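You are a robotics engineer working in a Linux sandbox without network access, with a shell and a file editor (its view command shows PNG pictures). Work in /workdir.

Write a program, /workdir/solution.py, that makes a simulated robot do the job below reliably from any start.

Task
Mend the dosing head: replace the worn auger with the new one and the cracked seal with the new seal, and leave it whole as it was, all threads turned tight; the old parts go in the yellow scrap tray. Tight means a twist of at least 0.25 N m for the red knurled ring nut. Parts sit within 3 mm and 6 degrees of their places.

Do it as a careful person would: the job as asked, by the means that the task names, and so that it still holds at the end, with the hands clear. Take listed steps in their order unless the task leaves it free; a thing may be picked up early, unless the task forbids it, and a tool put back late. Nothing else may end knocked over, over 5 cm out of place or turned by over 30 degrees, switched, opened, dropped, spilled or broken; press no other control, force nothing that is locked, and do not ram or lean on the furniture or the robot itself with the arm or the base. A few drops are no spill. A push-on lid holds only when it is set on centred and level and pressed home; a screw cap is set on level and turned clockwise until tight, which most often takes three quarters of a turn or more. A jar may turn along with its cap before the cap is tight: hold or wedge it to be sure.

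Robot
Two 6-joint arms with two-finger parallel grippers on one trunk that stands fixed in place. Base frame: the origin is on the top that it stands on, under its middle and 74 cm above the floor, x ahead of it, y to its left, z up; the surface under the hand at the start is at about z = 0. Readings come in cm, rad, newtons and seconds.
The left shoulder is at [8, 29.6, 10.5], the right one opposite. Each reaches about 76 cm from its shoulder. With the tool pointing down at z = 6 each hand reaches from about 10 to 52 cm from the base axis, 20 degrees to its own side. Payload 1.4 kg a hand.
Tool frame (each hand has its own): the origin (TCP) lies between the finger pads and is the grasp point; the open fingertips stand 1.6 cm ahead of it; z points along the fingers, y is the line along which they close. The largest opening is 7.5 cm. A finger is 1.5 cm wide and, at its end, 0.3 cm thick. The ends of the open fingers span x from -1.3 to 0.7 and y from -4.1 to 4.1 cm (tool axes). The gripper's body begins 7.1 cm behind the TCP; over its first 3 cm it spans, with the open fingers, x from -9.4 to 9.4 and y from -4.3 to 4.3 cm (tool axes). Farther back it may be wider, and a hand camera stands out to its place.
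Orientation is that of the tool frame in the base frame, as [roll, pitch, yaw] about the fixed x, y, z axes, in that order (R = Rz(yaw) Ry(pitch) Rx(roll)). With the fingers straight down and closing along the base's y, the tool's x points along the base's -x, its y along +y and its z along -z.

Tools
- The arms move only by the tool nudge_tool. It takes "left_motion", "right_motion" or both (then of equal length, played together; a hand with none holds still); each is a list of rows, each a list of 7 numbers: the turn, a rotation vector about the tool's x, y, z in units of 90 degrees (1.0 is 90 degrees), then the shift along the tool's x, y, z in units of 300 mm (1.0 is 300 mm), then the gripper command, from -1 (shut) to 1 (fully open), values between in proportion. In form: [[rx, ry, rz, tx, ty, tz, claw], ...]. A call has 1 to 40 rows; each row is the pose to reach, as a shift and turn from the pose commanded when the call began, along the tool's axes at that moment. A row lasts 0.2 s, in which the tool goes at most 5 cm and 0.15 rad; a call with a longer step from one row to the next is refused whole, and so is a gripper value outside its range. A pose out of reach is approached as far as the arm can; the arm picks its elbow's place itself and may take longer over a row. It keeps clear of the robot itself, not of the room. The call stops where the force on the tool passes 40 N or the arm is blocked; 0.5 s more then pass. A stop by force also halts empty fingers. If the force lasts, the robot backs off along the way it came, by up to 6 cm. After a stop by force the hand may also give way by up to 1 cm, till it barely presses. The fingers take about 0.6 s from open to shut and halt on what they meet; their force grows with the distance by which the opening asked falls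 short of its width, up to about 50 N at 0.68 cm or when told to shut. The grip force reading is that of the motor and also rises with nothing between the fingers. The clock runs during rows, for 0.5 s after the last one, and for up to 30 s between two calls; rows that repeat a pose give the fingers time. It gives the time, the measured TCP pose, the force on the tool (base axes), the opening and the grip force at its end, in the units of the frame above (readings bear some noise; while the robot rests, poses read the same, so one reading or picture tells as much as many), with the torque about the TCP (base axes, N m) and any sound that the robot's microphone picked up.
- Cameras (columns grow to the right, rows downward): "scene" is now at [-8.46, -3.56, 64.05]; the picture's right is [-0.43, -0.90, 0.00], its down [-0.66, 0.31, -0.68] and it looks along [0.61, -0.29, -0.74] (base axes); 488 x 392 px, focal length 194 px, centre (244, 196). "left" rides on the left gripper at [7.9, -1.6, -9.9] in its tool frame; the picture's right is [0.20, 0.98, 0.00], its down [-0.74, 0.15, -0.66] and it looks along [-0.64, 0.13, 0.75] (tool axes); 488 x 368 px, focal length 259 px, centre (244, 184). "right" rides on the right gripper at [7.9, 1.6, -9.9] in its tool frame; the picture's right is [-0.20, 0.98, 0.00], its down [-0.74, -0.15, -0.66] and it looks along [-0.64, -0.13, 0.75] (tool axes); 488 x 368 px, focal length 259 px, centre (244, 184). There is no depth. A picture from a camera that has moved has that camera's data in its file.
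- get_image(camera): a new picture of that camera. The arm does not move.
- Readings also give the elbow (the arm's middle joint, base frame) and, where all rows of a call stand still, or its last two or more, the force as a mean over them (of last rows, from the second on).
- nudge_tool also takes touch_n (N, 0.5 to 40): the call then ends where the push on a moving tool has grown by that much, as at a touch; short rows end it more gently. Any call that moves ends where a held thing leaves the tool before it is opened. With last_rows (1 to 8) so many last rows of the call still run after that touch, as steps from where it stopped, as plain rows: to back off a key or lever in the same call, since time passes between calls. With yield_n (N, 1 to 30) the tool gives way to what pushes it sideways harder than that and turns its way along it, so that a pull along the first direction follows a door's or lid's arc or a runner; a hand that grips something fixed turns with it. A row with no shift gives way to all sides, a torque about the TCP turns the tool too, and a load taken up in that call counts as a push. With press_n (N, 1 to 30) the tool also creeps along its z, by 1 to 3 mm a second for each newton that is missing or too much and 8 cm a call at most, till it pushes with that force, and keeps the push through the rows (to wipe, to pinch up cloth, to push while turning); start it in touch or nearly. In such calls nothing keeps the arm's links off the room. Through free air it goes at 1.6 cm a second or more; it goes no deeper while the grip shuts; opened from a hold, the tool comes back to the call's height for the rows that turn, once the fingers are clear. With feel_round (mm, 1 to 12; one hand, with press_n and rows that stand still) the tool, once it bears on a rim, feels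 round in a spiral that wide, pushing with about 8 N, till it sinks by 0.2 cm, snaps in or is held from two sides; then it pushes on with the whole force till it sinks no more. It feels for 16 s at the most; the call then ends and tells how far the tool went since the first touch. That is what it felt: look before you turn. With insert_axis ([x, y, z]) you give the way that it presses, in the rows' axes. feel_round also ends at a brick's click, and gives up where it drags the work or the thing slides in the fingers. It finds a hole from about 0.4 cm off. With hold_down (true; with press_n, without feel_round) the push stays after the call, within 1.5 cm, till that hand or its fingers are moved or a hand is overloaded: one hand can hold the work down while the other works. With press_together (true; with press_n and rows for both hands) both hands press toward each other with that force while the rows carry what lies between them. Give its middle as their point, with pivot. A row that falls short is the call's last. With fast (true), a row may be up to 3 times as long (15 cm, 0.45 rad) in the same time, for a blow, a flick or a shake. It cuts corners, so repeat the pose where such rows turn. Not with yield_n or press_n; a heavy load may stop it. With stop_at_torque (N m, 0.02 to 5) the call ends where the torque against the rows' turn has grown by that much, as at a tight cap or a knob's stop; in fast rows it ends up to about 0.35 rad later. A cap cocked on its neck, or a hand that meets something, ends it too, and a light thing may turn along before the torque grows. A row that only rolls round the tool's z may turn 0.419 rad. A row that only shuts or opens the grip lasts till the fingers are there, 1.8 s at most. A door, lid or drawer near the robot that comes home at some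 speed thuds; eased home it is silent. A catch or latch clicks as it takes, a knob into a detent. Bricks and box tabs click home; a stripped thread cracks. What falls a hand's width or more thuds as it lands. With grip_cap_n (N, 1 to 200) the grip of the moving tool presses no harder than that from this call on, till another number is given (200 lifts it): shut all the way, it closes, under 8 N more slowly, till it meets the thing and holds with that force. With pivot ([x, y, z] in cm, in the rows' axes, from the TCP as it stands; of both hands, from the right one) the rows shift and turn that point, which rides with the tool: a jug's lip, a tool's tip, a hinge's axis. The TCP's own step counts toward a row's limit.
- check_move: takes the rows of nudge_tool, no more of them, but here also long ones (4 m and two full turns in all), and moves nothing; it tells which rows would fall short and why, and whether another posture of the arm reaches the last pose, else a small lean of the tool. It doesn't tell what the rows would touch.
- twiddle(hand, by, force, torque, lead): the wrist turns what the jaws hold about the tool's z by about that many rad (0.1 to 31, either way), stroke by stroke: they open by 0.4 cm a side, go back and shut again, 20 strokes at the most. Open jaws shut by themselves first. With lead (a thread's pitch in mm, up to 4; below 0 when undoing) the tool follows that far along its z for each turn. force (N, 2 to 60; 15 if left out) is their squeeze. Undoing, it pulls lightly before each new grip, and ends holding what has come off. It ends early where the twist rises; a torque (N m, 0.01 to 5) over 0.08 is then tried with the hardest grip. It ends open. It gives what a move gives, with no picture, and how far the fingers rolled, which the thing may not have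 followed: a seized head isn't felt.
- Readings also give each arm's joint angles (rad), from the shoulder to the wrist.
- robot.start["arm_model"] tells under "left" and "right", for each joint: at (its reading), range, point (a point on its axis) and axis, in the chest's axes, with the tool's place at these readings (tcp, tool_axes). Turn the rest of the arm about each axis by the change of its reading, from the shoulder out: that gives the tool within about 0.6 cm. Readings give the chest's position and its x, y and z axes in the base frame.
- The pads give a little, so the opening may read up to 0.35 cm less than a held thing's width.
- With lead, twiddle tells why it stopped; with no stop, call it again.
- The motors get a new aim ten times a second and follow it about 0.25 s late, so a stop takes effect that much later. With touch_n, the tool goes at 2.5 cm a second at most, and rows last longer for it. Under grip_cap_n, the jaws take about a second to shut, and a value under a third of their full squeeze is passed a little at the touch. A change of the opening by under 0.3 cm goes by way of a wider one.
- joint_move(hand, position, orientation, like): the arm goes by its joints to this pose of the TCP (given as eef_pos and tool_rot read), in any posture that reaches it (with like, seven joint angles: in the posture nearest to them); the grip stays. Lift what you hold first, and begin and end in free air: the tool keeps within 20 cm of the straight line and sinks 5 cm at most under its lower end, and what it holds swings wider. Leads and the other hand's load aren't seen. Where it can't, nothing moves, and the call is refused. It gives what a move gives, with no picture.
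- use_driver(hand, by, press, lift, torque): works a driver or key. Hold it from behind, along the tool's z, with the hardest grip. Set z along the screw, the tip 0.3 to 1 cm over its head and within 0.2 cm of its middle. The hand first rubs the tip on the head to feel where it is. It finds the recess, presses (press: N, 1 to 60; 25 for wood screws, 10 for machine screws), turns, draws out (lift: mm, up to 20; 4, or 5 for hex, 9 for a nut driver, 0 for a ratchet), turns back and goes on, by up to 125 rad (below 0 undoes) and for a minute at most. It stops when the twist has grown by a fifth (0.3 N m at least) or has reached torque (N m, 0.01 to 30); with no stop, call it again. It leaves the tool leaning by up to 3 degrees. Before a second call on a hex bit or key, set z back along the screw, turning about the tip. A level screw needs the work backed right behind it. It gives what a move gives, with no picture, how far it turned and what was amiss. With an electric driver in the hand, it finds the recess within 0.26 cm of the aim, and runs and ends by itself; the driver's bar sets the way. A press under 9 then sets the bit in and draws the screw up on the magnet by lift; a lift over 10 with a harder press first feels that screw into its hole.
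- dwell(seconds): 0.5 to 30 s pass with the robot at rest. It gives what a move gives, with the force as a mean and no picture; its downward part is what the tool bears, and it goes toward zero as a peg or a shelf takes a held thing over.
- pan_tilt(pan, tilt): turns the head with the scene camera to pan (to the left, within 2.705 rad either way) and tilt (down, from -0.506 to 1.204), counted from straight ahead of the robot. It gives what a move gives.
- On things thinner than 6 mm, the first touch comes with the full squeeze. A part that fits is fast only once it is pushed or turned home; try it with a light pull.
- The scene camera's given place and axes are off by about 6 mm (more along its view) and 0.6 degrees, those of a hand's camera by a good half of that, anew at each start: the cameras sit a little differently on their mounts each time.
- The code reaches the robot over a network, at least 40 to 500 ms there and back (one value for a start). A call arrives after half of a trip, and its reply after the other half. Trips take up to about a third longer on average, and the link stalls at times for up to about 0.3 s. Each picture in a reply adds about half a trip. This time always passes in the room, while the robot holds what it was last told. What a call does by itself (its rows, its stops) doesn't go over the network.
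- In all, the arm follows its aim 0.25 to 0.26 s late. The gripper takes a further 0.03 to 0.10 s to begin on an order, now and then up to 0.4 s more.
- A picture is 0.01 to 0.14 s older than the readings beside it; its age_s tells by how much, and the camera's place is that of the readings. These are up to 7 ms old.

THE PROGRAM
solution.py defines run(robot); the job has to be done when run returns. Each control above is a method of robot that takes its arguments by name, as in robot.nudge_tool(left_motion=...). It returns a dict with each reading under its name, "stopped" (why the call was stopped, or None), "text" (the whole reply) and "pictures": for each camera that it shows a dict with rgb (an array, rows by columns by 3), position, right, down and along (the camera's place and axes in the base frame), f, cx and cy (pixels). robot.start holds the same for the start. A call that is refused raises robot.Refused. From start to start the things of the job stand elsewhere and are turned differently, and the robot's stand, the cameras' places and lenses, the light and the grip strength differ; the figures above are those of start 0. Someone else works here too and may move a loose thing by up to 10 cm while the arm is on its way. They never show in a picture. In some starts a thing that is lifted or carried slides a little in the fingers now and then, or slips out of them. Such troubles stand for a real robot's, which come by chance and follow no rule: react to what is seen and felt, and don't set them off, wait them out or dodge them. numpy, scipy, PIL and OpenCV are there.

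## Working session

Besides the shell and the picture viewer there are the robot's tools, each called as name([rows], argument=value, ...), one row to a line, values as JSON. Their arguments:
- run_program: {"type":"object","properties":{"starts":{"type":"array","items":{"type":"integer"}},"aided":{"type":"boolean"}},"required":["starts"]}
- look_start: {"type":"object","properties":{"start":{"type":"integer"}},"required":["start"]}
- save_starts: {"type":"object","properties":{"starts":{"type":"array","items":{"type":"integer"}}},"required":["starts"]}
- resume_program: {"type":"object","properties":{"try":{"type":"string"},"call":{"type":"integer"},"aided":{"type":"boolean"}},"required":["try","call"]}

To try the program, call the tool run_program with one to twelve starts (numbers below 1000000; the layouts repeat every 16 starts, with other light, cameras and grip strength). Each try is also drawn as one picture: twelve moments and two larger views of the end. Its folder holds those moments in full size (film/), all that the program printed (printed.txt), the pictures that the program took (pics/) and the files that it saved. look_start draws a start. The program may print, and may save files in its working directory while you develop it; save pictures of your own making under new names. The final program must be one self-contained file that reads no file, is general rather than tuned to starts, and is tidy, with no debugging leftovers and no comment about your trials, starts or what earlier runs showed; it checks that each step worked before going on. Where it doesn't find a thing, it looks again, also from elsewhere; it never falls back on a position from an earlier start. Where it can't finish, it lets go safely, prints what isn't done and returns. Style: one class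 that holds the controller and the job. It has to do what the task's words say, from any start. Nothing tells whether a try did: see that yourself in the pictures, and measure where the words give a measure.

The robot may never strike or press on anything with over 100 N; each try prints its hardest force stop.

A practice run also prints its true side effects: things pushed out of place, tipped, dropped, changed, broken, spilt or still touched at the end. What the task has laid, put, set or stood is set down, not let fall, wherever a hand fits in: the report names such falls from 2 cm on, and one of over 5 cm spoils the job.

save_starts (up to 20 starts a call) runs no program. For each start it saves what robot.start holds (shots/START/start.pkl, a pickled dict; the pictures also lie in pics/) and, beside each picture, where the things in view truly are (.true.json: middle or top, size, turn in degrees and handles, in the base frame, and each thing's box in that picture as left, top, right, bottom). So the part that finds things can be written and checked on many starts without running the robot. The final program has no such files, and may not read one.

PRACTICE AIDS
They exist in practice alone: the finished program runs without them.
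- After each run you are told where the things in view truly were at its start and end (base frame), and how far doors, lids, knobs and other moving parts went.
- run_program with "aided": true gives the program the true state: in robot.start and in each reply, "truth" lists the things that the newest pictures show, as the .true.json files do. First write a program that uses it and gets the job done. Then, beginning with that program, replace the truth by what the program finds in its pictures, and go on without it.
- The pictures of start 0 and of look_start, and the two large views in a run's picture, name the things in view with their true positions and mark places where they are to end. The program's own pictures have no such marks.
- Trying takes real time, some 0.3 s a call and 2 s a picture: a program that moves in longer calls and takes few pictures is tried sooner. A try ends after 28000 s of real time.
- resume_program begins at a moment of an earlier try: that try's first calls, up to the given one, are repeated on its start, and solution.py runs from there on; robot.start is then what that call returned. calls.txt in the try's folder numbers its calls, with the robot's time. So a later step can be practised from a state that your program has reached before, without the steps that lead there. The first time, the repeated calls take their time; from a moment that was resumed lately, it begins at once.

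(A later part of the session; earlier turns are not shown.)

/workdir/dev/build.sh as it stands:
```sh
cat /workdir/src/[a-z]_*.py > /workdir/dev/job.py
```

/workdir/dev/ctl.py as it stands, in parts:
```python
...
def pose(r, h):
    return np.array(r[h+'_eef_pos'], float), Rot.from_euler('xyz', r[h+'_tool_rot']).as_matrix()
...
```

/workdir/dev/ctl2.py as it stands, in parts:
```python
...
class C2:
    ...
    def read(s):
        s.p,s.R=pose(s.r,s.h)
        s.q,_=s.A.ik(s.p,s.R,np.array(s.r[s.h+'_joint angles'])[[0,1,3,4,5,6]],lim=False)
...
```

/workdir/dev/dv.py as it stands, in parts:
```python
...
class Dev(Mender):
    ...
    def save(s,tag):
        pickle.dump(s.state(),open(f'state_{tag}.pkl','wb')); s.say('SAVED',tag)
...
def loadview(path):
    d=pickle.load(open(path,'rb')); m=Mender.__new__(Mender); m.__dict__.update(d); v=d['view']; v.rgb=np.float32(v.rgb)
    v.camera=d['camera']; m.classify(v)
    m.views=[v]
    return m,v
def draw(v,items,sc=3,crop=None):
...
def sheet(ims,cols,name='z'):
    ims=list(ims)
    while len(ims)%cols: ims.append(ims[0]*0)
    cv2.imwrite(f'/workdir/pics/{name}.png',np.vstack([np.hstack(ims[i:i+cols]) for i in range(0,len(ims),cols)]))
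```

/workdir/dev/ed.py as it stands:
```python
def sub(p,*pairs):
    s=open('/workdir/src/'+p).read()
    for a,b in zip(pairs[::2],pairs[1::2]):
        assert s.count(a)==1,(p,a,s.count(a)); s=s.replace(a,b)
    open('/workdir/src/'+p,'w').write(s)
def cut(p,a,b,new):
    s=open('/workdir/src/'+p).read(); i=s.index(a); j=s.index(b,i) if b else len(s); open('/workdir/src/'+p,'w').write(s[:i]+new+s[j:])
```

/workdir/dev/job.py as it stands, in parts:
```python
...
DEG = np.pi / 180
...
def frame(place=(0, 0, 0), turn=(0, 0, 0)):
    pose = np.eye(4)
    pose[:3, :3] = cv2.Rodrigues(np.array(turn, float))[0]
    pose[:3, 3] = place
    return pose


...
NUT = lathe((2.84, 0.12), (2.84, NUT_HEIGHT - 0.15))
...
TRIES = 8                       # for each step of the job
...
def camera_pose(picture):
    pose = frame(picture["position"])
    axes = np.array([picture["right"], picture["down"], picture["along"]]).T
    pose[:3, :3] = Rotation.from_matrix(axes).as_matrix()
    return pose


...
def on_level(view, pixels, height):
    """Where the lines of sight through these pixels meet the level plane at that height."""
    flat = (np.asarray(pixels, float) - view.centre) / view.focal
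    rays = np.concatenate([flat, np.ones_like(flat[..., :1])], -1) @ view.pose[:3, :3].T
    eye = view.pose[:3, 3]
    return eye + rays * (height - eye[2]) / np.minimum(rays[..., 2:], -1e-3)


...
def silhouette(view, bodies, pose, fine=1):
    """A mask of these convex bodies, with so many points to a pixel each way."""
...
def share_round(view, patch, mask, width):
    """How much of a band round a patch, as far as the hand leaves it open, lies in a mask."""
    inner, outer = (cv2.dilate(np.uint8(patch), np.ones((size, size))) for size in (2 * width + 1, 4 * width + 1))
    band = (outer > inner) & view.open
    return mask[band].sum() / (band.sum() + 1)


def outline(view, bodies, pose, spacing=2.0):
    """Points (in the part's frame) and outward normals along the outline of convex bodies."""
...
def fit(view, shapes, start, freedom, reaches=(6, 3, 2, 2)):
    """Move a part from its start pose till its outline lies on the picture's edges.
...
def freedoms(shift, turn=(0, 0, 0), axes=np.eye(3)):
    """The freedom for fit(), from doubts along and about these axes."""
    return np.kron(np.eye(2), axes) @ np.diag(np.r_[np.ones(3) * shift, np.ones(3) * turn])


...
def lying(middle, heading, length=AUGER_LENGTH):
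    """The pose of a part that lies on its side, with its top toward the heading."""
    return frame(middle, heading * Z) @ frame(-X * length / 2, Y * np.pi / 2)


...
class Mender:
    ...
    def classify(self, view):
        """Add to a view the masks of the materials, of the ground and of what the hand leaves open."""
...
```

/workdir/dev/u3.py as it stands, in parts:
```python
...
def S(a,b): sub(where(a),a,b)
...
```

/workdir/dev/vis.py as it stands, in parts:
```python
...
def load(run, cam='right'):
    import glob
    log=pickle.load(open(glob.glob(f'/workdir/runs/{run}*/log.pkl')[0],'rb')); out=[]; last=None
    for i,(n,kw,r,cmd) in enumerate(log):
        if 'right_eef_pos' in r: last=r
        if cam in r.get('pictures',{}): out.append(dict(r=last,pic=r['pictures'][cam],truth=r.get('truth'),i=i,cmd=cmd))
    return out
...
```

```bash
cd /workdir/dev && python - <<'E'
from u3 import *
S('''        It counts as tilted, or after a fall as lying on its side, only if that fits far better.
''','''        It counts as tilted, or after a fall as lying on its side, only if that fits far better
        and the part's colour ends at that outline.
''')
S('''        seen = max([usual] + unusual, key=''','''        unusual = [seen for seen in unusual
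                   if share_round(view, silhouette(view, [part.marks], seen.pose), mask, 2) < 0.3]
        seen = max([usual] + unusual, key=''')
S('''        while level - aim < 0.45 and level > -1.2 and not self.reply["stopped"]:
''','''        while level - aim < (0.45 if self.force[2] > 2 else 0.75) and level > -1.2 and not self.reply["stopped"]:
''')
E
cd .. && sh dev/build.sh && awk 'length>120' dev/job.py; cd dev && python u8.py | cut -c1-150 | head -4; cd ..; cp dev/job.py solution.py; cp dev/job.py dev/final_063.py
```

```text
false [None, '0.38/0.48s', None, None, None, '0.41/0.56s', None]
043_start65 b0.77/0.00s
046_start75 t0.85/0.00s t0.78/0.00s t0.70/0.00s t0.93/0.00s t0.77/0.00s t0.93/0.00s t0.79/0.00s t0.72/0.00s t0.85/0.00s t0.77/0.00s
048_start75 t0.92/0.00s t0.89/0.00s t0.54/0.00s t0.88/0.00s t0.68/0.00s
```

run_program(starts=[144,145,146,147,148,149,150,151,152,153,154,155])

```text
start 144: the program ran to its end; ended at 697 s after 364 calls; force stops 0; side effects: none; picture: runs/063_start144/film.png
truly, at the start (base frame, cm): new seal middle [29.8, -34.7, 0.4], turned -44.0 degrees; dosing tube middle [40.7, -27.2, 10.4], turned -45.0 degrees; new auger middle [60.9, -37.2, 0.9], turned 84.0 degrees; red knurled ring nut middle [40.7, -27.2, 6.1], turned -45.0 degrees; yellow scrap tray top [25.8, -11.7, 0.4], turned -45.0 degrees; nail brush middle [46.0, 21.9, 1.7], turned -53.0 degrees; torch middle [33.2, 31.8, 2.2], turned -31.0 degrees; yellow scrap tray middle [25.8, -11.7, 1.8], turned -45.0 degrees; auger holder middle [52.8, -35.2, 1.3], turned -27.0 degrees
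truly, at the end (base frame, cm): dosing tube middle [40.7, -27.2, 10.4], turned -82.0 degrees; red knurled ring nut middle [40.7, -27.2, 6.1], turned 120.0 degrees; worn auger middle [29.2, -14.7, 1.4], turned -45.0 degrees; cracked seal middle [24.9, -10.4, 0.8], turned -3.0 degrees; yellow scrap tray top [25.8, -11.7, 0.4], turned -45.0 degrees; nail brush middle [46.0, 21.9, 1.7], turned -53.0 degrees; torch middle [33.2, 31.8, 2.2], turned -31.0 degrees; auger holder middle [52.8, -35.2, 1.3], turned -27.0 degrees; yellow scrap tray middle [25.8, -11.7, 1.8], turned -45.0 degrees
Trying to fit the new auger: a pose is out of reach
The dosing head is mended.

start 145: the simulator could not run this start; take another

start 146: the program ran to its end; ended at 695 s after 355 calls; force stops 0; side effects: none; picture: runs/063_start146/film.png
truly, at the start (base frame, cm): new seal middle [34.7, -40.7, 0.4], turned 63.0 degrees; dosing tube middle [33.6, -20.2, 10.4], turned -45.0 degrees; new auger middle [30.3, -31.7, 1.0], turned -52.0 degrees; red knurled ring nut middle [33.6, -20.2, 6.1], turned -45.0 degrees; yellow scrap tray top [18.7, -4.6, 0.4], turned -45.0 degrees; nail brush middle [38.9, 29.0, 1.7], turned -53.0 degrees; auger holder middle [49.5, -28.3, 1.3], turned -45.0 degrees; torch middle [26.2, 38.9, 2.2], turned -31.0 degrees; leaflet middle [58.4, -8.5, 13.3], turned -29.0 degrees; yellow scrap tray middle [18.7, -4.6, 1.8], turned -45.0 degrees
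truly, at the end (base frame, cm): dosing tube middle [33.6, -20.2, 10.4], turned -76.0 degrees; red knurled ring nut middle [33.6, -20.2, 6.1], turned 122.0 degrees; worn auger middle [17.0, -2.4, 1.4], turned -47.0 degrees; cracked seal middle [21.0, -5.8, 0.8], turned -18.0 degrees; yellow scrap tray top [18.7, -4.6, 0.4], turned -45.0 degrees; nail brush middle [38.9, 29.0, 1.7], turned -53.0 degrees; torch middle [26.2, 38.9, 2.2], turned -31.0 degrees; auger holder middle [49.5, -28.3, 1.3], turned -45.0 degrees; yellow scrap tray middle [18.7, -4.6, 1.8], turned -45.0 degrees; leaflet middle [58.4, -8.5, 13.3], turned -29.0 degrees
The dosing head is mended.

start 147: the program ran to its end; ended at 739 s after 338 calls; force stops 0; side effects: none; picture: runs/063_start147/film.png
truly, at the start (base frame, cm): new seal middle [25.7, -36.6, 0.4], turned 88.0 degrees; dosing tube middle [33.6, -20.2, 10.4], turned -45.0 degrees; new auger middle [48.2, -16.1, 1.0], turned -97.0 degrees; red knurled ring nut middle [33.6, -20.2, 6.1], turned -45.0 degrees; yellow scrap tray top [18.7, -4.6, 0.4], turned -45.0 degrees; auger holder middle [49.5, -28.3, 1.3], turned -45.0 degrees; nail brush middle [38.9, 29.0, 1.7], turned -53.0 degrees; torch middle [26.2, 38.9, 2.2], turned -31.0 degrees; yellow scrap tray middle [18.7, -4.6, 1.8], turned -45.0 degrees; leaflet middle [56.2, 0.2, 13.3], turned -50.0 degrees
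truly, at the end (base frame, cm): dosing tube middle [33.6, -20.1, 10.4], turned -41.0 degrees; red knurled ring nut middle [33.6, -20.2, 6.1], turned 115.0 degrees; worn auger middle [15.9, -3.6, 1.4], turned -44.0 degrees; cracked seal middle [20.1, -6.9, 0.8], turned -17.0 degrees; yellow scrap tray top [18.7, -4.6, 0.4], turned -45.0 degrees; nail brush middle [38.9, 29.0, 1.7], turned -53.0 degrees; torch middle [26.2, 38.9, 2.2], turned -31.0 degrees; yellow scrap tray middle [18.7, -4.6, 1.8], turned -45.0 degrees; auger holder middle [49.5, -28.3, 1.3], turned -45.0 degrees; leaflet middle [56.2, 0.2, 13.3], turned -50.0 degrees
The dosing head is mended.

start 148: the program ran to its end; ended at 741 s after 376 calls; force stops 0; side effects: none; picture: runs/063_start148/film.png
truly, at the start (base frame, cm): new seal middle [38.4, -37.8, 0.4], turned -51.0 degrees; dosing tube middle [33.6, -20.2, 10.4], turned -45.0 degrees; new auger middle [59.4, -31.7, 1.0], turned -68.0 degrees; red knurled ring nut middle [33.6, -20.2, 6.1], turned -45.0 degrees; yellow scrap tray top [18.7, -4.6, 0.4], turned -45.0 degrees; nail brush middle [38.9, 29.0, 1.7], turned -53.0 degrees; auger holder middle [50.7, -30.0, 1.3], turned -68.0 degrees; torch middle [26.2, 38.9, 2.2], turned -31.0 degrees; leaflet middle [57.3, -6.4, 13.3], turned -33.0 degrees; yellow scrap tray middle [18.7, -4.6, 1.8], turned -45.0 degrees
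truly, at the end (base frame, cm): dosing tube middle [33.6, -20.2, 10.4], turned -56.0 degrees; red knurled ring nut middle [33.6, -20.2, 6.1], turned 98.0 degrees; worn auger middle [18.0, -1.8, 1.4], turned -43.0 degrees; cracked seal middle [22.2, -6.0, 0.8], turned -17.0 degrees; yellow scrap tray top [18.7, -4.6, 0.4], turned -45.0 degrees; nail brush middle [38.9, 29.0, 1.7], turned -53.0 degrees; torch middle [26.2, 38.9, 2.2], turned -31.0 degrees; auger holder middle [50.7, -30.0, 1.3], turned -68.0 degrees; leaflet middle [57.3, -6.4, 13.3], turned -33.0 degrees; yellow scrap tray middle [18.7, -4.6, 1.8], turned -45.0 degrees
The dosing head is mended.

start 149: the program ran to its end; ended at 744 s after 385 calls; force stops 0; side effects: none; picture: runs/063_start149/film.png
truly, at the start (base frame, cm): new seal middle [42.3, -16.1, 0.4], turned 66.0 degrees; dosing tube middle [33.6, -20.2, 10.4], turned -45.0 degrees; new auger middle [53.9, -36.9, 1.0], turned 121.0 degrees; red knurled ring nut middle [33.6, -20.2, 6.1], turned -45.0 degrees; yellow scrap tray top [18.7, -4.6, 0.4], turned -45.0 degrees; nail brush middle [38.9, 29.0, 1.7], turned -53.0 degrees; auger holder middle [49.8, -28.9, 1.3], turned -8.0 degrees; torch middle [26.2, 38.9, 2.2], turned -31.0 degrees; leaflet middle [56.3, -3.2, 13.3], turned -53.0 degrees; yellow scrap tray middle [18.7, -4.6, 1.8], turned -45.0 degrees
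truly, at the end (base frame, cm): dosing tube middle [33.6, -20.2, 10.4], turned -66.0 degrees; red knurled ring nut middle [33.6, -20.2, 6.1], turned 38.0 degrees; worn auger middle [17.5, -2.2, 1.4], turned -45.0 degrees; cracked seal middle [21.5, -5.9, 0.8], turned -16.0 degrees; yellow scrap tray top [18.7, -4.6, 0.4], turned -45.0 degrees; nail brush middle [38.9, 29.0, 1.7], turned -53.0 degrees; torch middle [26.2, 38.9, 2.2], turned -31.0 degrees; leaflet middle [56.3, -3.2, 13.3], turned -53.0 degrees; auger holder middle [49.8, -28.9, 1.3], turned -8.0 degrees; yellow scrap tray middle [18.7, -4.6, 1.8], turned -45.0 degrees
The dosing head is mended.

start 150: the program ran to its end; ended at 664 s after 341 calls; force stops 0; side effects: none; picture: runs/063_start150/film.png
truly, at the start (base frame, cm): new seal middle [43.0, -33.9, 0.4], turned 50.0 degrees; dosing tube middle [33.6, -20.2, 10.4], turned -45.0 degrees; new auger middle [42.4, -41.2, 1.0], turned 128.0 degrees; red knurled ring nut middle [33.6, -20.2, 6.1], turned -45.0 degrees; yellow scrap tray top [18.7, -4.6, 0.4], turned -45.0 degrees; nail brush middle [38.9, 29.0, 1.7], turned -53.0 degrees; auger holder middle [49.5, -28.3, 1.3], turned -45.0 degrees; torch middle [26.2, 38.9, 2.2], turned -31.0 degrees; leaflet middle [54.6, -7.1, 13.3], turned -35.0 degrees; yellow scrap tray middle [18.7, -4.6, 1.8], turned -45.0 degrees
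truly, at the end (base frame, cm): dosing tube middle [33.6, -20.1, 10.4], turned -84.0 degrees; red knurled ring nut middle [33.6, -20.2, 6.1], turned 110.0 degrees; worn auger middle [14.4, -2.6, 1.4], turned -43.0 degrees; cracked seal middle [19.5, -6.6, 0.8], turned -13.0 degrees; yellow scrap tray top [18.6, -4.5, 0.4], turned -45.0 degrees; nail brush middle [38.9, 29.0, 1.7], turned -53.0 degrees; torch middle [26.2, 38.9, 2.2], turned -31.0 degrees; leaflet middle [54.6, -7.1, 13.3], turned -35.0 degrees; auger holder middle [49.5, -28.3, 1.3], turned -45.0 degrees; yellow scrap tray middle [18.6, -4.5, 1.8], turned -45.0 degrees
The dosing head is mended.

start 151: the program ran to its end; ended at 792 s after 357 calls; force stops 0; side effects: none; picture: runs/063_start151/film.png
truly, at the start (base frame, cm): new seal middle [44.6, -15.1, 0.4], turned 55.0 degrees; dosing tube middle [33.6, -20.2, 10.4], turned -45.0 degrees; new auger middle [39.9, -42.6, 1.0], turned 118.0 degrees; red knurled ring nut middle [33.6, -20.2, 6.1], turned -45.0 degrees; yellow scrap tray top [18.7, -4.6, 0.4], turned -45.0 degrees; nail brush middle [38.9, 29.0, 1.7], turned -53.0 degrees; auger holder middle [49.5, -28.3, 1.3], turned -45.0 degrees; torch middle [26.2, 38.9, 2.2], turned -31.0 degrees; leaflet middle [54.9, -2.8, 13.3], turned -44.0 degrees; yellow scrap tray middle [18.7, -4.6, 1.8], turned -45.0 degrees
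truly, at the end (base frame, cm): dosing tube middle [33.6, -20.1, 10.4], turned -76.0 degrees; red knurled ring nut middle [33.6, -20.2, 6.1], turned 115.0 degrees; worn auger middle [17.0, -2.8, 1.4], turned -46.0 degrees; cracked seal middle [21.3, -5.7, 0.8], turned -1.0 degrees; yellow scrap tray top [18.6, -4.5, 0.4], turned -45.0 degrees; nail brush middle [38.9, 29.0, 1.7], turned -53.0 degrees; torch middle [26.2, 38.9, 2.2], turned -31.0 degrees; leaflet middle [54.9, -2.8, 13.3], turned -44.0 degrees; auger holder middle [49.5, -28.3, 1.3], turned -45.0 degrees; yellow scrap tray middle [18.6, -4.5, 1.8], turned -45.0 degrees
The dosing head is mended.

start 152: the program ran to its end; ended at 870 s after 422 calls; force stops 0; side effects: none; picture: runs/063_start152/film.png
truly, at the start (base frame, cm): new seal middle [34.2, -43.5, 0.4], turned 163.0 degrees; dosing tube middle [33.6, -20.2, 10.4], turned -45.0 degrees; new auger middle [57.5, -32.3, 1.0], turned -91.0 degrees; red knurled ring nut middle [33.6, -20.2, 6.1], turned -45.0 degrees; worn auger middle [33.6, -20.2, 9.5], turned -45.0 degrees; yellow scrap tray top [18.7, -4.6, 0.4], turned -45.0 degrees; nail brush middle [38.9, 29.0, 1.7], turned -53.0 degrees; auger holder middle [49.5, -28.3, 1.3], turned -45.0 degrees; torch middle [26.2, 38.9, 2.2], turned -31.0 degrees; leaflet middle [54.9, -5.4, 13.3], turned -45.0 degrees; yellow scrap tray middle [18.7, -4.6, 1.8], turned -45.0 degrees
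truly, at the end (base frame, cm): dosing tube middle [33.6, -20.1, 10.4], turned -73.0 degrees; red knurled ring nut middle [33.6, -20.2, 6.1], turned 120.0 degrees; worn auger middle [15.0, -2.8, 1.4], turned -43.0 degrees; cracked seal middle [19.8, -6.6, 0.8], turned -17.0 degrees; yellow scrap tray top [18.7, -4.6, 0.4], turned -45.0 degrees; nail brush middle [38.9, 29.0, 1.7], turned -53.0 degrees; torch middle [26.2, 38.9, 2.2], turned -31.0 degrees; leaflet middle [54.9, -5.4, 13.3], turned -45.0 degrees; auger holder middle [49.5, -28.3, 1.3], turned -45.0 degrees; yellow scrap tray middle [18.7, -4.6, 1.8], turned -45.0 degrees
Trying to take off the ring nut and the tube: the tube has slipped out of the fingers
Trying to take off the ring nut and the tube: the fingers did not get hold of the tube
Trying to take off the ring nut and the tube: the fingers did not get hold of the tube
Trying to take off the ring nut and the tube: the fingers did not get hold of the tube
Trying to take off the ring nut and the tube: the fingers did not get hold of the tube
Trying to take off the ring nut and the tube: the fingers did not get hold of the tube
Trying to take off the ring nut and the tube: the tube lay on its side
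The dosing head is mended.

start 153: the program ran to its end; ended at 799 s after 392 calls; force stops 0; side effects: none; picture: runs/063_start153/film.png
truly, at the start (base frame, cm): new seal middle [56.3, -35.6, 0.4], turned 76.0 degrees; dosing tube middle [33.6, -20.2, 10.4], turned -45.0 degrees; new auger middle [47.1, -17.4, 1.0], turned 147.0 degrees; red knurled ring nut middle [33.6, -20.2, 6.1], turned -45.0 degrees; yellow scrap tray top [18.7, -4.6, 0.4], turned -45.0 degrees; nail brush middle [38.9, 29.0, 1.7], turned -53.0 degrees; auger holder middle [49.5, -28.3, 1.3], turned -45.0 degrees; torch middle [26.2, 38.9, 2.2], turned -31.0 degrees; leaflet middle [61.1, -5.1, 13.3], turned -49.0 degrees; yellow scrap tray middle [18.7, -4.6, 1.8], turned -45.0 degrees
truly, at the end (base frame, cm): dosing tube middle [33.6, -20.2, 10.4], turned -70.0 degrees; red knurled ring nut middle [33.6, -20.2, 6.1], turned 40.0 degrees; worn auger middle [15.7, -2.1, 1.4], turned -44.0 degrees; cracked seal middle [19.7, -5.9, 0.8], turned -14.0 degrees; yellow scrap tray top [18.7, -4.6, 0.4], turned -45.0 degrees; nail brush middle [38.9, 29.0, 1.7], turned -53.0 degrees; torch middle [26.2, 38.9, 2.2], turned -31.0 degrees; auger holder middle [49.5, -28.3, 1.3], turned -45.0 degrees; leaflet middle [61.1, -5.1, 13.3], turned -49.0 degrees; yellow scrap tray middle [18.7, -4.6, 1.8], turned -45.0 degrees
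Trying to fit the new seal: the hand met something on its way down (the hand fell short)
The dosing head is mended.

start 154: the simulator could not run this start; take another

start 155: the program ran to its end; ended at 759 s after 398 calls; force stops 0; side effects: none; picture: runs/063_start155/film.png
truly, at the start (base frame, cm): new seal middle [46.7, -17.3, 0.4], turned -174.0 degrees; dosing tube middle [33.6, -20.2, 10.4], turned -45.0 degrees; new auger middle [54.6, -37.5, 1.0], turned -75.0 degrees; red knurled ring nut middle [33.6, -20.2, 6.1], turned -45.0 degrees; yellow scrap tray top [18.7, -4.6, 0.4], turned -45.0 degrees; nail brush middle [38.9, 29.0, 1.7], turned -53.0 degrees; auger holder middle [45.8, -38.1, 1.3], turned -37.0 degrees; torch middle [26.2, 38.9, 2.2], turned -31.0 degrees; leaflet middle [61.6, -4.6, 13.3], turned -40.0 degrees; yellow scrap tray middle [18.7, -4.6, 1.8], turned -45.0 degrees
truly, at the end (base frame, cm): dosing tube middle [33.6, -20.2, 10.4], turned -76.0 degrees; red knurled ring nut middle [33.6, -20.2, 6.1], turned 82.0 degrees; worn auger middle [16.8, -3.0, 1.4], turned -49.0 degrees; cracked seal middle [21.3, -7.0, 0.8], turned -17.0 degrees; yellow scrap tray top [18.7, -4.6, 0.4], turned -45.0 degrees; nail brush middle [38.9, 29.0, 1.7], turned -53.0 degrees; torch middle [26.2, 38.9, 2.2], turned -31.0 degrees; auger holder middle [45.8, -38.1, 1.3], turned -37.0 degrees; yellow scrap tray middle [18.7, -4.6, 1.8], turned -45.0 degrees; leaflet middle [61.6, -4.6, 13.3], turned -40.0 degrees
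Trying to take off the brass ring: the brass ring has slipped out of the fingers
Trying to fit the new auger: the new auger has slipped out of the fingers
The dosing head is mended.
```

```bash
cd /workdir && python - <<'E'
from PIL import Image, ImageDraw
import glob,json
def pick(run,lo,hi): return [f for f in sorted(glob.glob(f'/workdir/runs/{run}/pics/*right.png')) if lo<=int(f.split('/')[-1].split('_')[0])<=hi]
fs=pick('063_start152',100,215)[:20]
W=Image.new('RGB',(5*280,4*211))
for i,f in enumerate(fs):
    im=Image.open(f).rotate(180).resize((280,211)); j=json.load(open(f[:-4]+'.json')); ImageDraw.Draw(im).text((2,2),f.split('/')[-1][:3]+' '+str([round(x) for x in j['position']]),fill='yellow'); W.paste(im,(i%5*280,i//5*211))
W.save('/workdir/pics/z.png')
E
```

```text
(no output)
```

View /workdir/pics/z.png

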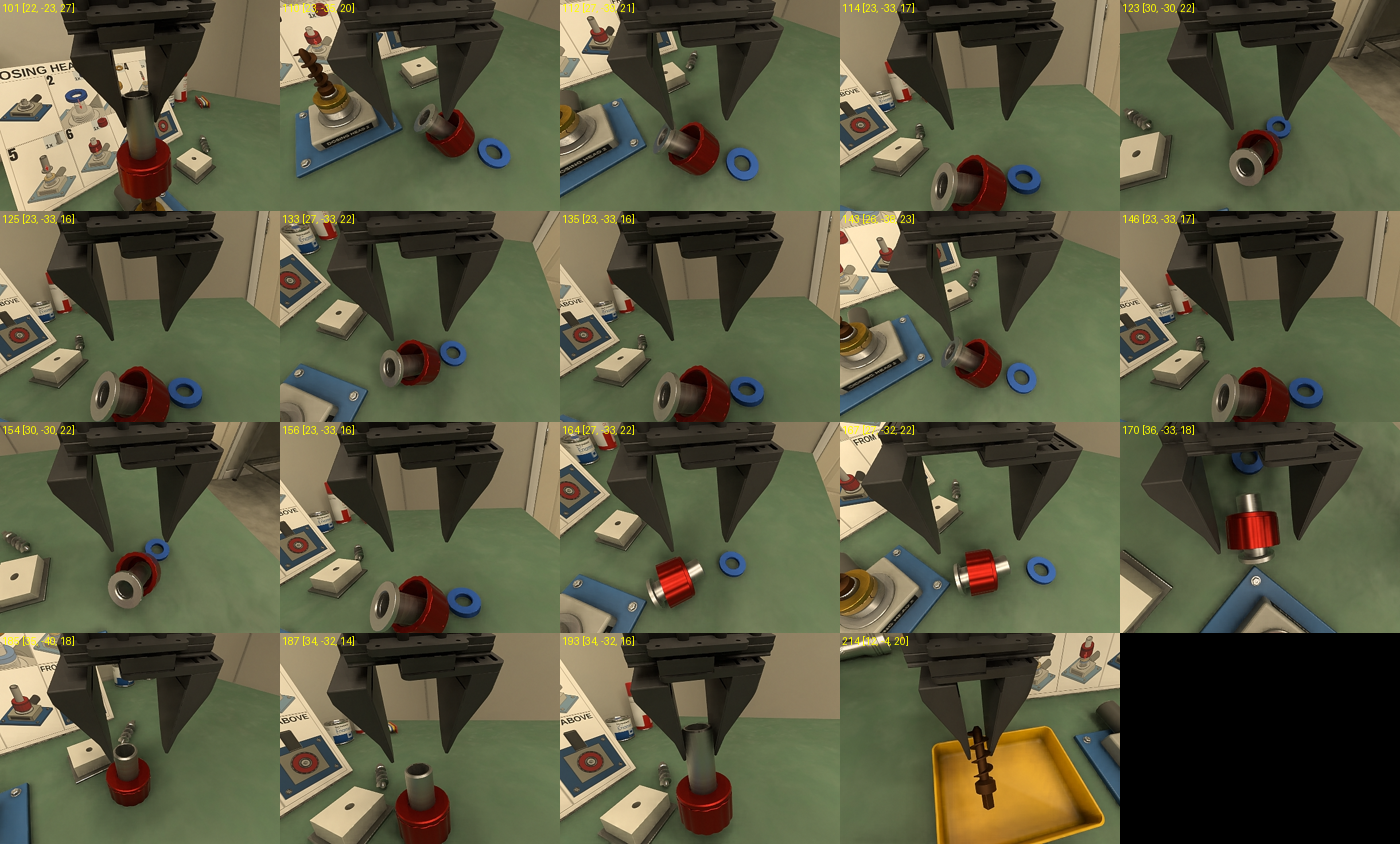

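```bash
cd /workdir/dev && cat > u9.py <<'E'
from dv import *
import job,json
from PIL import Image
m,_=loadview('/workdir/runs/062_start133/view127.pkl'); m.table_tint={}; m.head=frame([33.6,-20.2,0],-45*DEG*Z)
ims=[]
for n in (110,112,123,133,143,154,164,167,185):
    import glob
    f=glob.glob(f'/workdir/runs/063_start152/pics/{n}_right.png')
    if not f: continue
    j=json.load(open(f[0][:-4]+'.json'))
    v=SimpleNamespace(rgb=np.float32(Image.open(f[0]).convert('RGB')),focal=j['f'],centre=np.array([j['cx'],j['cy']]),pose=camera_pose(j),camera='right',gap=5.05); m.classify(v)
    p=m.tube; p.fell=True; p.pose=None
    mask=v.masks['reddish']&v.open; c,l,b,mid=cv2.connectedComponentsWithStats(np.uint8(mask)); px=mid[1+b[1:,4].argmax()]
    shapes=[([NUT],mask,~mask&v.open)]
    F=lambda pose,t: fit(v,shapes,pose,freedoms((0.6,0.6,0.2),t),(12,6,3,2,2))
    flat=F(frame(on_level(v,px,1.7)*[1,1,0]),0.02); tilt=F(frame(on_level(v,px,1.7)*[1,1,0]),0.12)
    side=max((F(lying(on_level(v,px,2.84),t*DEG,3.25),0.2) for t in range(0,180,30)),key=lambda s:s.share)
    sl=max((F(frame(on_level(v,px,3.2),t*DEG*Z)@frame(turn=55*DEG*Y)@frame(-Z*1.65),0.2) for t in range(0,360,45)),key=lambda s:s.share)
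    print(n,'flat %.2f tilt %.2f side %.2f'%(flat.share,tilt.share,side.share),side.pose[:3,2].round(2),'slant %.2f'%sl.share,sl.pose[:3,2].round(2))
    ims.append(draw(v,[([NUT],flat.pose,(255,0,255)),([NUT],side.pose,(255,255,0)),([NUT],sl.pose,(0,255,255))],2,(on_level(v,px,2),70)))
sheet(ims,5)
E
python u9.py
```

```text
110 flat 0.23 tilt 0.44 side 0.43 [ 0.63  0.54 -0.55] slant 0.53 [0.04 0.68 0.73]
112 flat 0.30 tilt 0.34 side 0.38 [ 0.67  0.45 -0.58] slant 0.63 [0.02 0.65 0.76]
123 flat 0.20 tilt 0.39 side 0.35 [ 0.82 -0.16 -0.56] slant 0.47 [0.03 0.61 0.79]
133 flat 0.17 tilt 0.25 side 0.32 [-0.88  0.43  0.19] slant 0.61 [0.07 0.7  0.71]
143 flat 0.30 tilt 0.42 side 0.41 [ 0.68  0.43 -0.59] slant 0.69 [0.03 0.65 0.76]
154 flat 0.19 tilt 0.31 side 0.41 [ 0.83 -0.12 -0.55] slant 0.45 [0.03 0.61 0.79]
164 flat 0.11 tilt 0.11 side 0.90 [-0.05  1.    0.05] slant 0.83 [-0.04  1.    0.06]
167 flat 0.15 tilt 0.17 side 0.95 [-0.04  1.   -0.  ] slant 0.61 [-0.05  1.    0.02]
185 flat 0.68 tilt 0.69 side 0.46 [ 0.75  0.55 -0.36] slant 0.33 [ 0.3  -0.78  0.54]
```

View /workdir/pics/z.png

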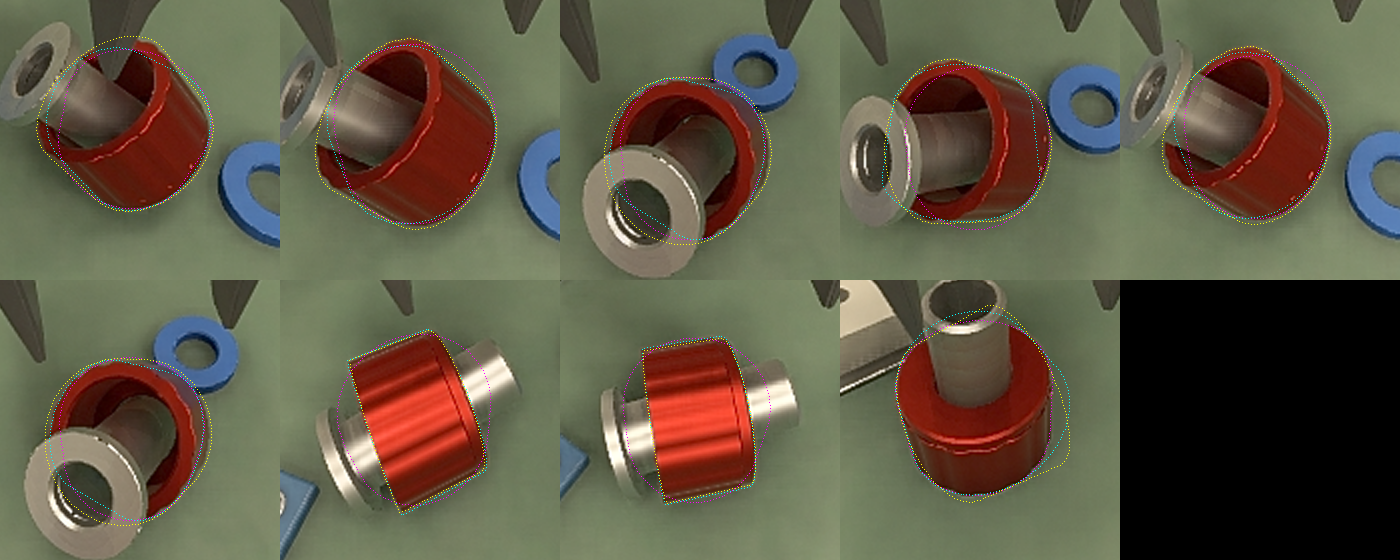

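```bash
cd /workdir && python - <<'E'
import re,glob,numpy as np
for r in sorted(glob.glob('runs/062_*'))[:8]:
    t=open(r+'/dev.txt').read()
    F=[(float(a),float(b.split(',')[2])) for a,b in re.findall(r'fine (\S+) \[(.*)\]',t)]
    free=[float(m) for m in re.findall(r'T \[[^,]*,[^,]*, ([^\]]*)\] gap 5\.[5-7]\d* 1\d',open(r+'/moves.txt').read())]
    print(r[-8:],'last steps (turn rad, twist):',' '.join('%.3f/%.2f'%f for f in F[-9:]),'| running twist',np.round(np.percentile(free,[25,50]),2) if free else '')
E
cd dev && python - <<'E'
from u3 import *
S("TRIES = 8                       # for each","TRIES = 12                      # for each")
S("(part.fell and self.setbacks < TRIES / 2)","(part.fell and self.setbacks < TRIES / 3)")
E
cd .. && sh dev/build.sh && cp dev/job.py solution.py && cp dev/job.py dev/final_064.py && diff dev/final_063.py solution.py
```

```text
start117 last steps (turn rad, twist): 0.002/0.18 0.002/0.27 0.005/0.34 0.022/0.38 0.014/0.45 0.017/0.47 0.016/0.50 0.017/0.55 0.014/0.60 | running twist [-0.02  0.  ]
start124 last steps (turn rad, twist): 0.019/0.31 0.019/0.37 0.015/0.34 0.019/0.41 0.016/0.46 0.012/0.47 0.019/0.50 0.017/0.55 0.017/0.59 | running twist [-0.03  0.02]
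start133 last steps (turn rad, twist): 0.015/0.28 0.022/0.32 0.016/0.38 0.014/0.37 0.020/0.40 0.016/0.43 0.011/0.47 0.018/0.55 0.018/0.56 | running twist [-0.03  0.01]
_start69 last steps (turn rad, twist): 0.020/0.28 0.015/0.32 0.021/0.38 0.016/0.42 0.014/0.44 0.018/0.48 0.013/0.55 0.018/0.55 0.012/0.63 | running twist [-0.05 -0.01]
_start84 last steps (turn rad, twist): 0.015/0.33 0.019/0.35 0.018/0.33 0.018/0.42 0.018/0.46 0.014/0.44 0.017/0.46 0.014/0.55 0.016/0.58 | running twist [0.   0.02]
_start85 last steps (turn rad, twist): 0.001/0.17 0.002/0.32 0.014/0.38 0.013/0.39 0.017/0.40 0.016/0.50 0.017/0.46 0.016/0.52 0.017/0.56 | running twist [-0.01  0.02]
_start90 last steps (turn rad, twist): -0.000/0.21 0.003/0.30 0.012/0.36 0.019/0.42 0.016/0.43 0.012/0.45 0.016/0.48 0.017/0.50 0.016/0.57 | running twist [-0.    0.05]
_start92 last steps (turn rad, twist): 0.012/0.33 0.019/0.36 0.017/0.38 0.018/0.38 0.014/0.43 0.017/0.46 0.018/0.47 0.021/0.48 0.016/0.57 | running twist [0.01 0.02]
145c145
< TRIES = 8                       # for each step of the job
---
> TRIES = 12                      # for each step of the job
1505c1505
<         to_set_down = self.held is part or self.on_head(part) or (part.fell and self.setbacks < TRIES / 2)
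---
>         to_set_down = self.held is part or self.on_head(part) or (part.fell and self.setbacks < TRIES / 3)
```

```bash
cd /workdir; cmp solution.py dev/final_064.py && echo same; wc -l solution.py; python -c "import ast;ast.parse(open('solution.py').read())"; ls runs | tail -3
```

```text
same
1562 solution.py
063_start153
063_start154
063_start155
```

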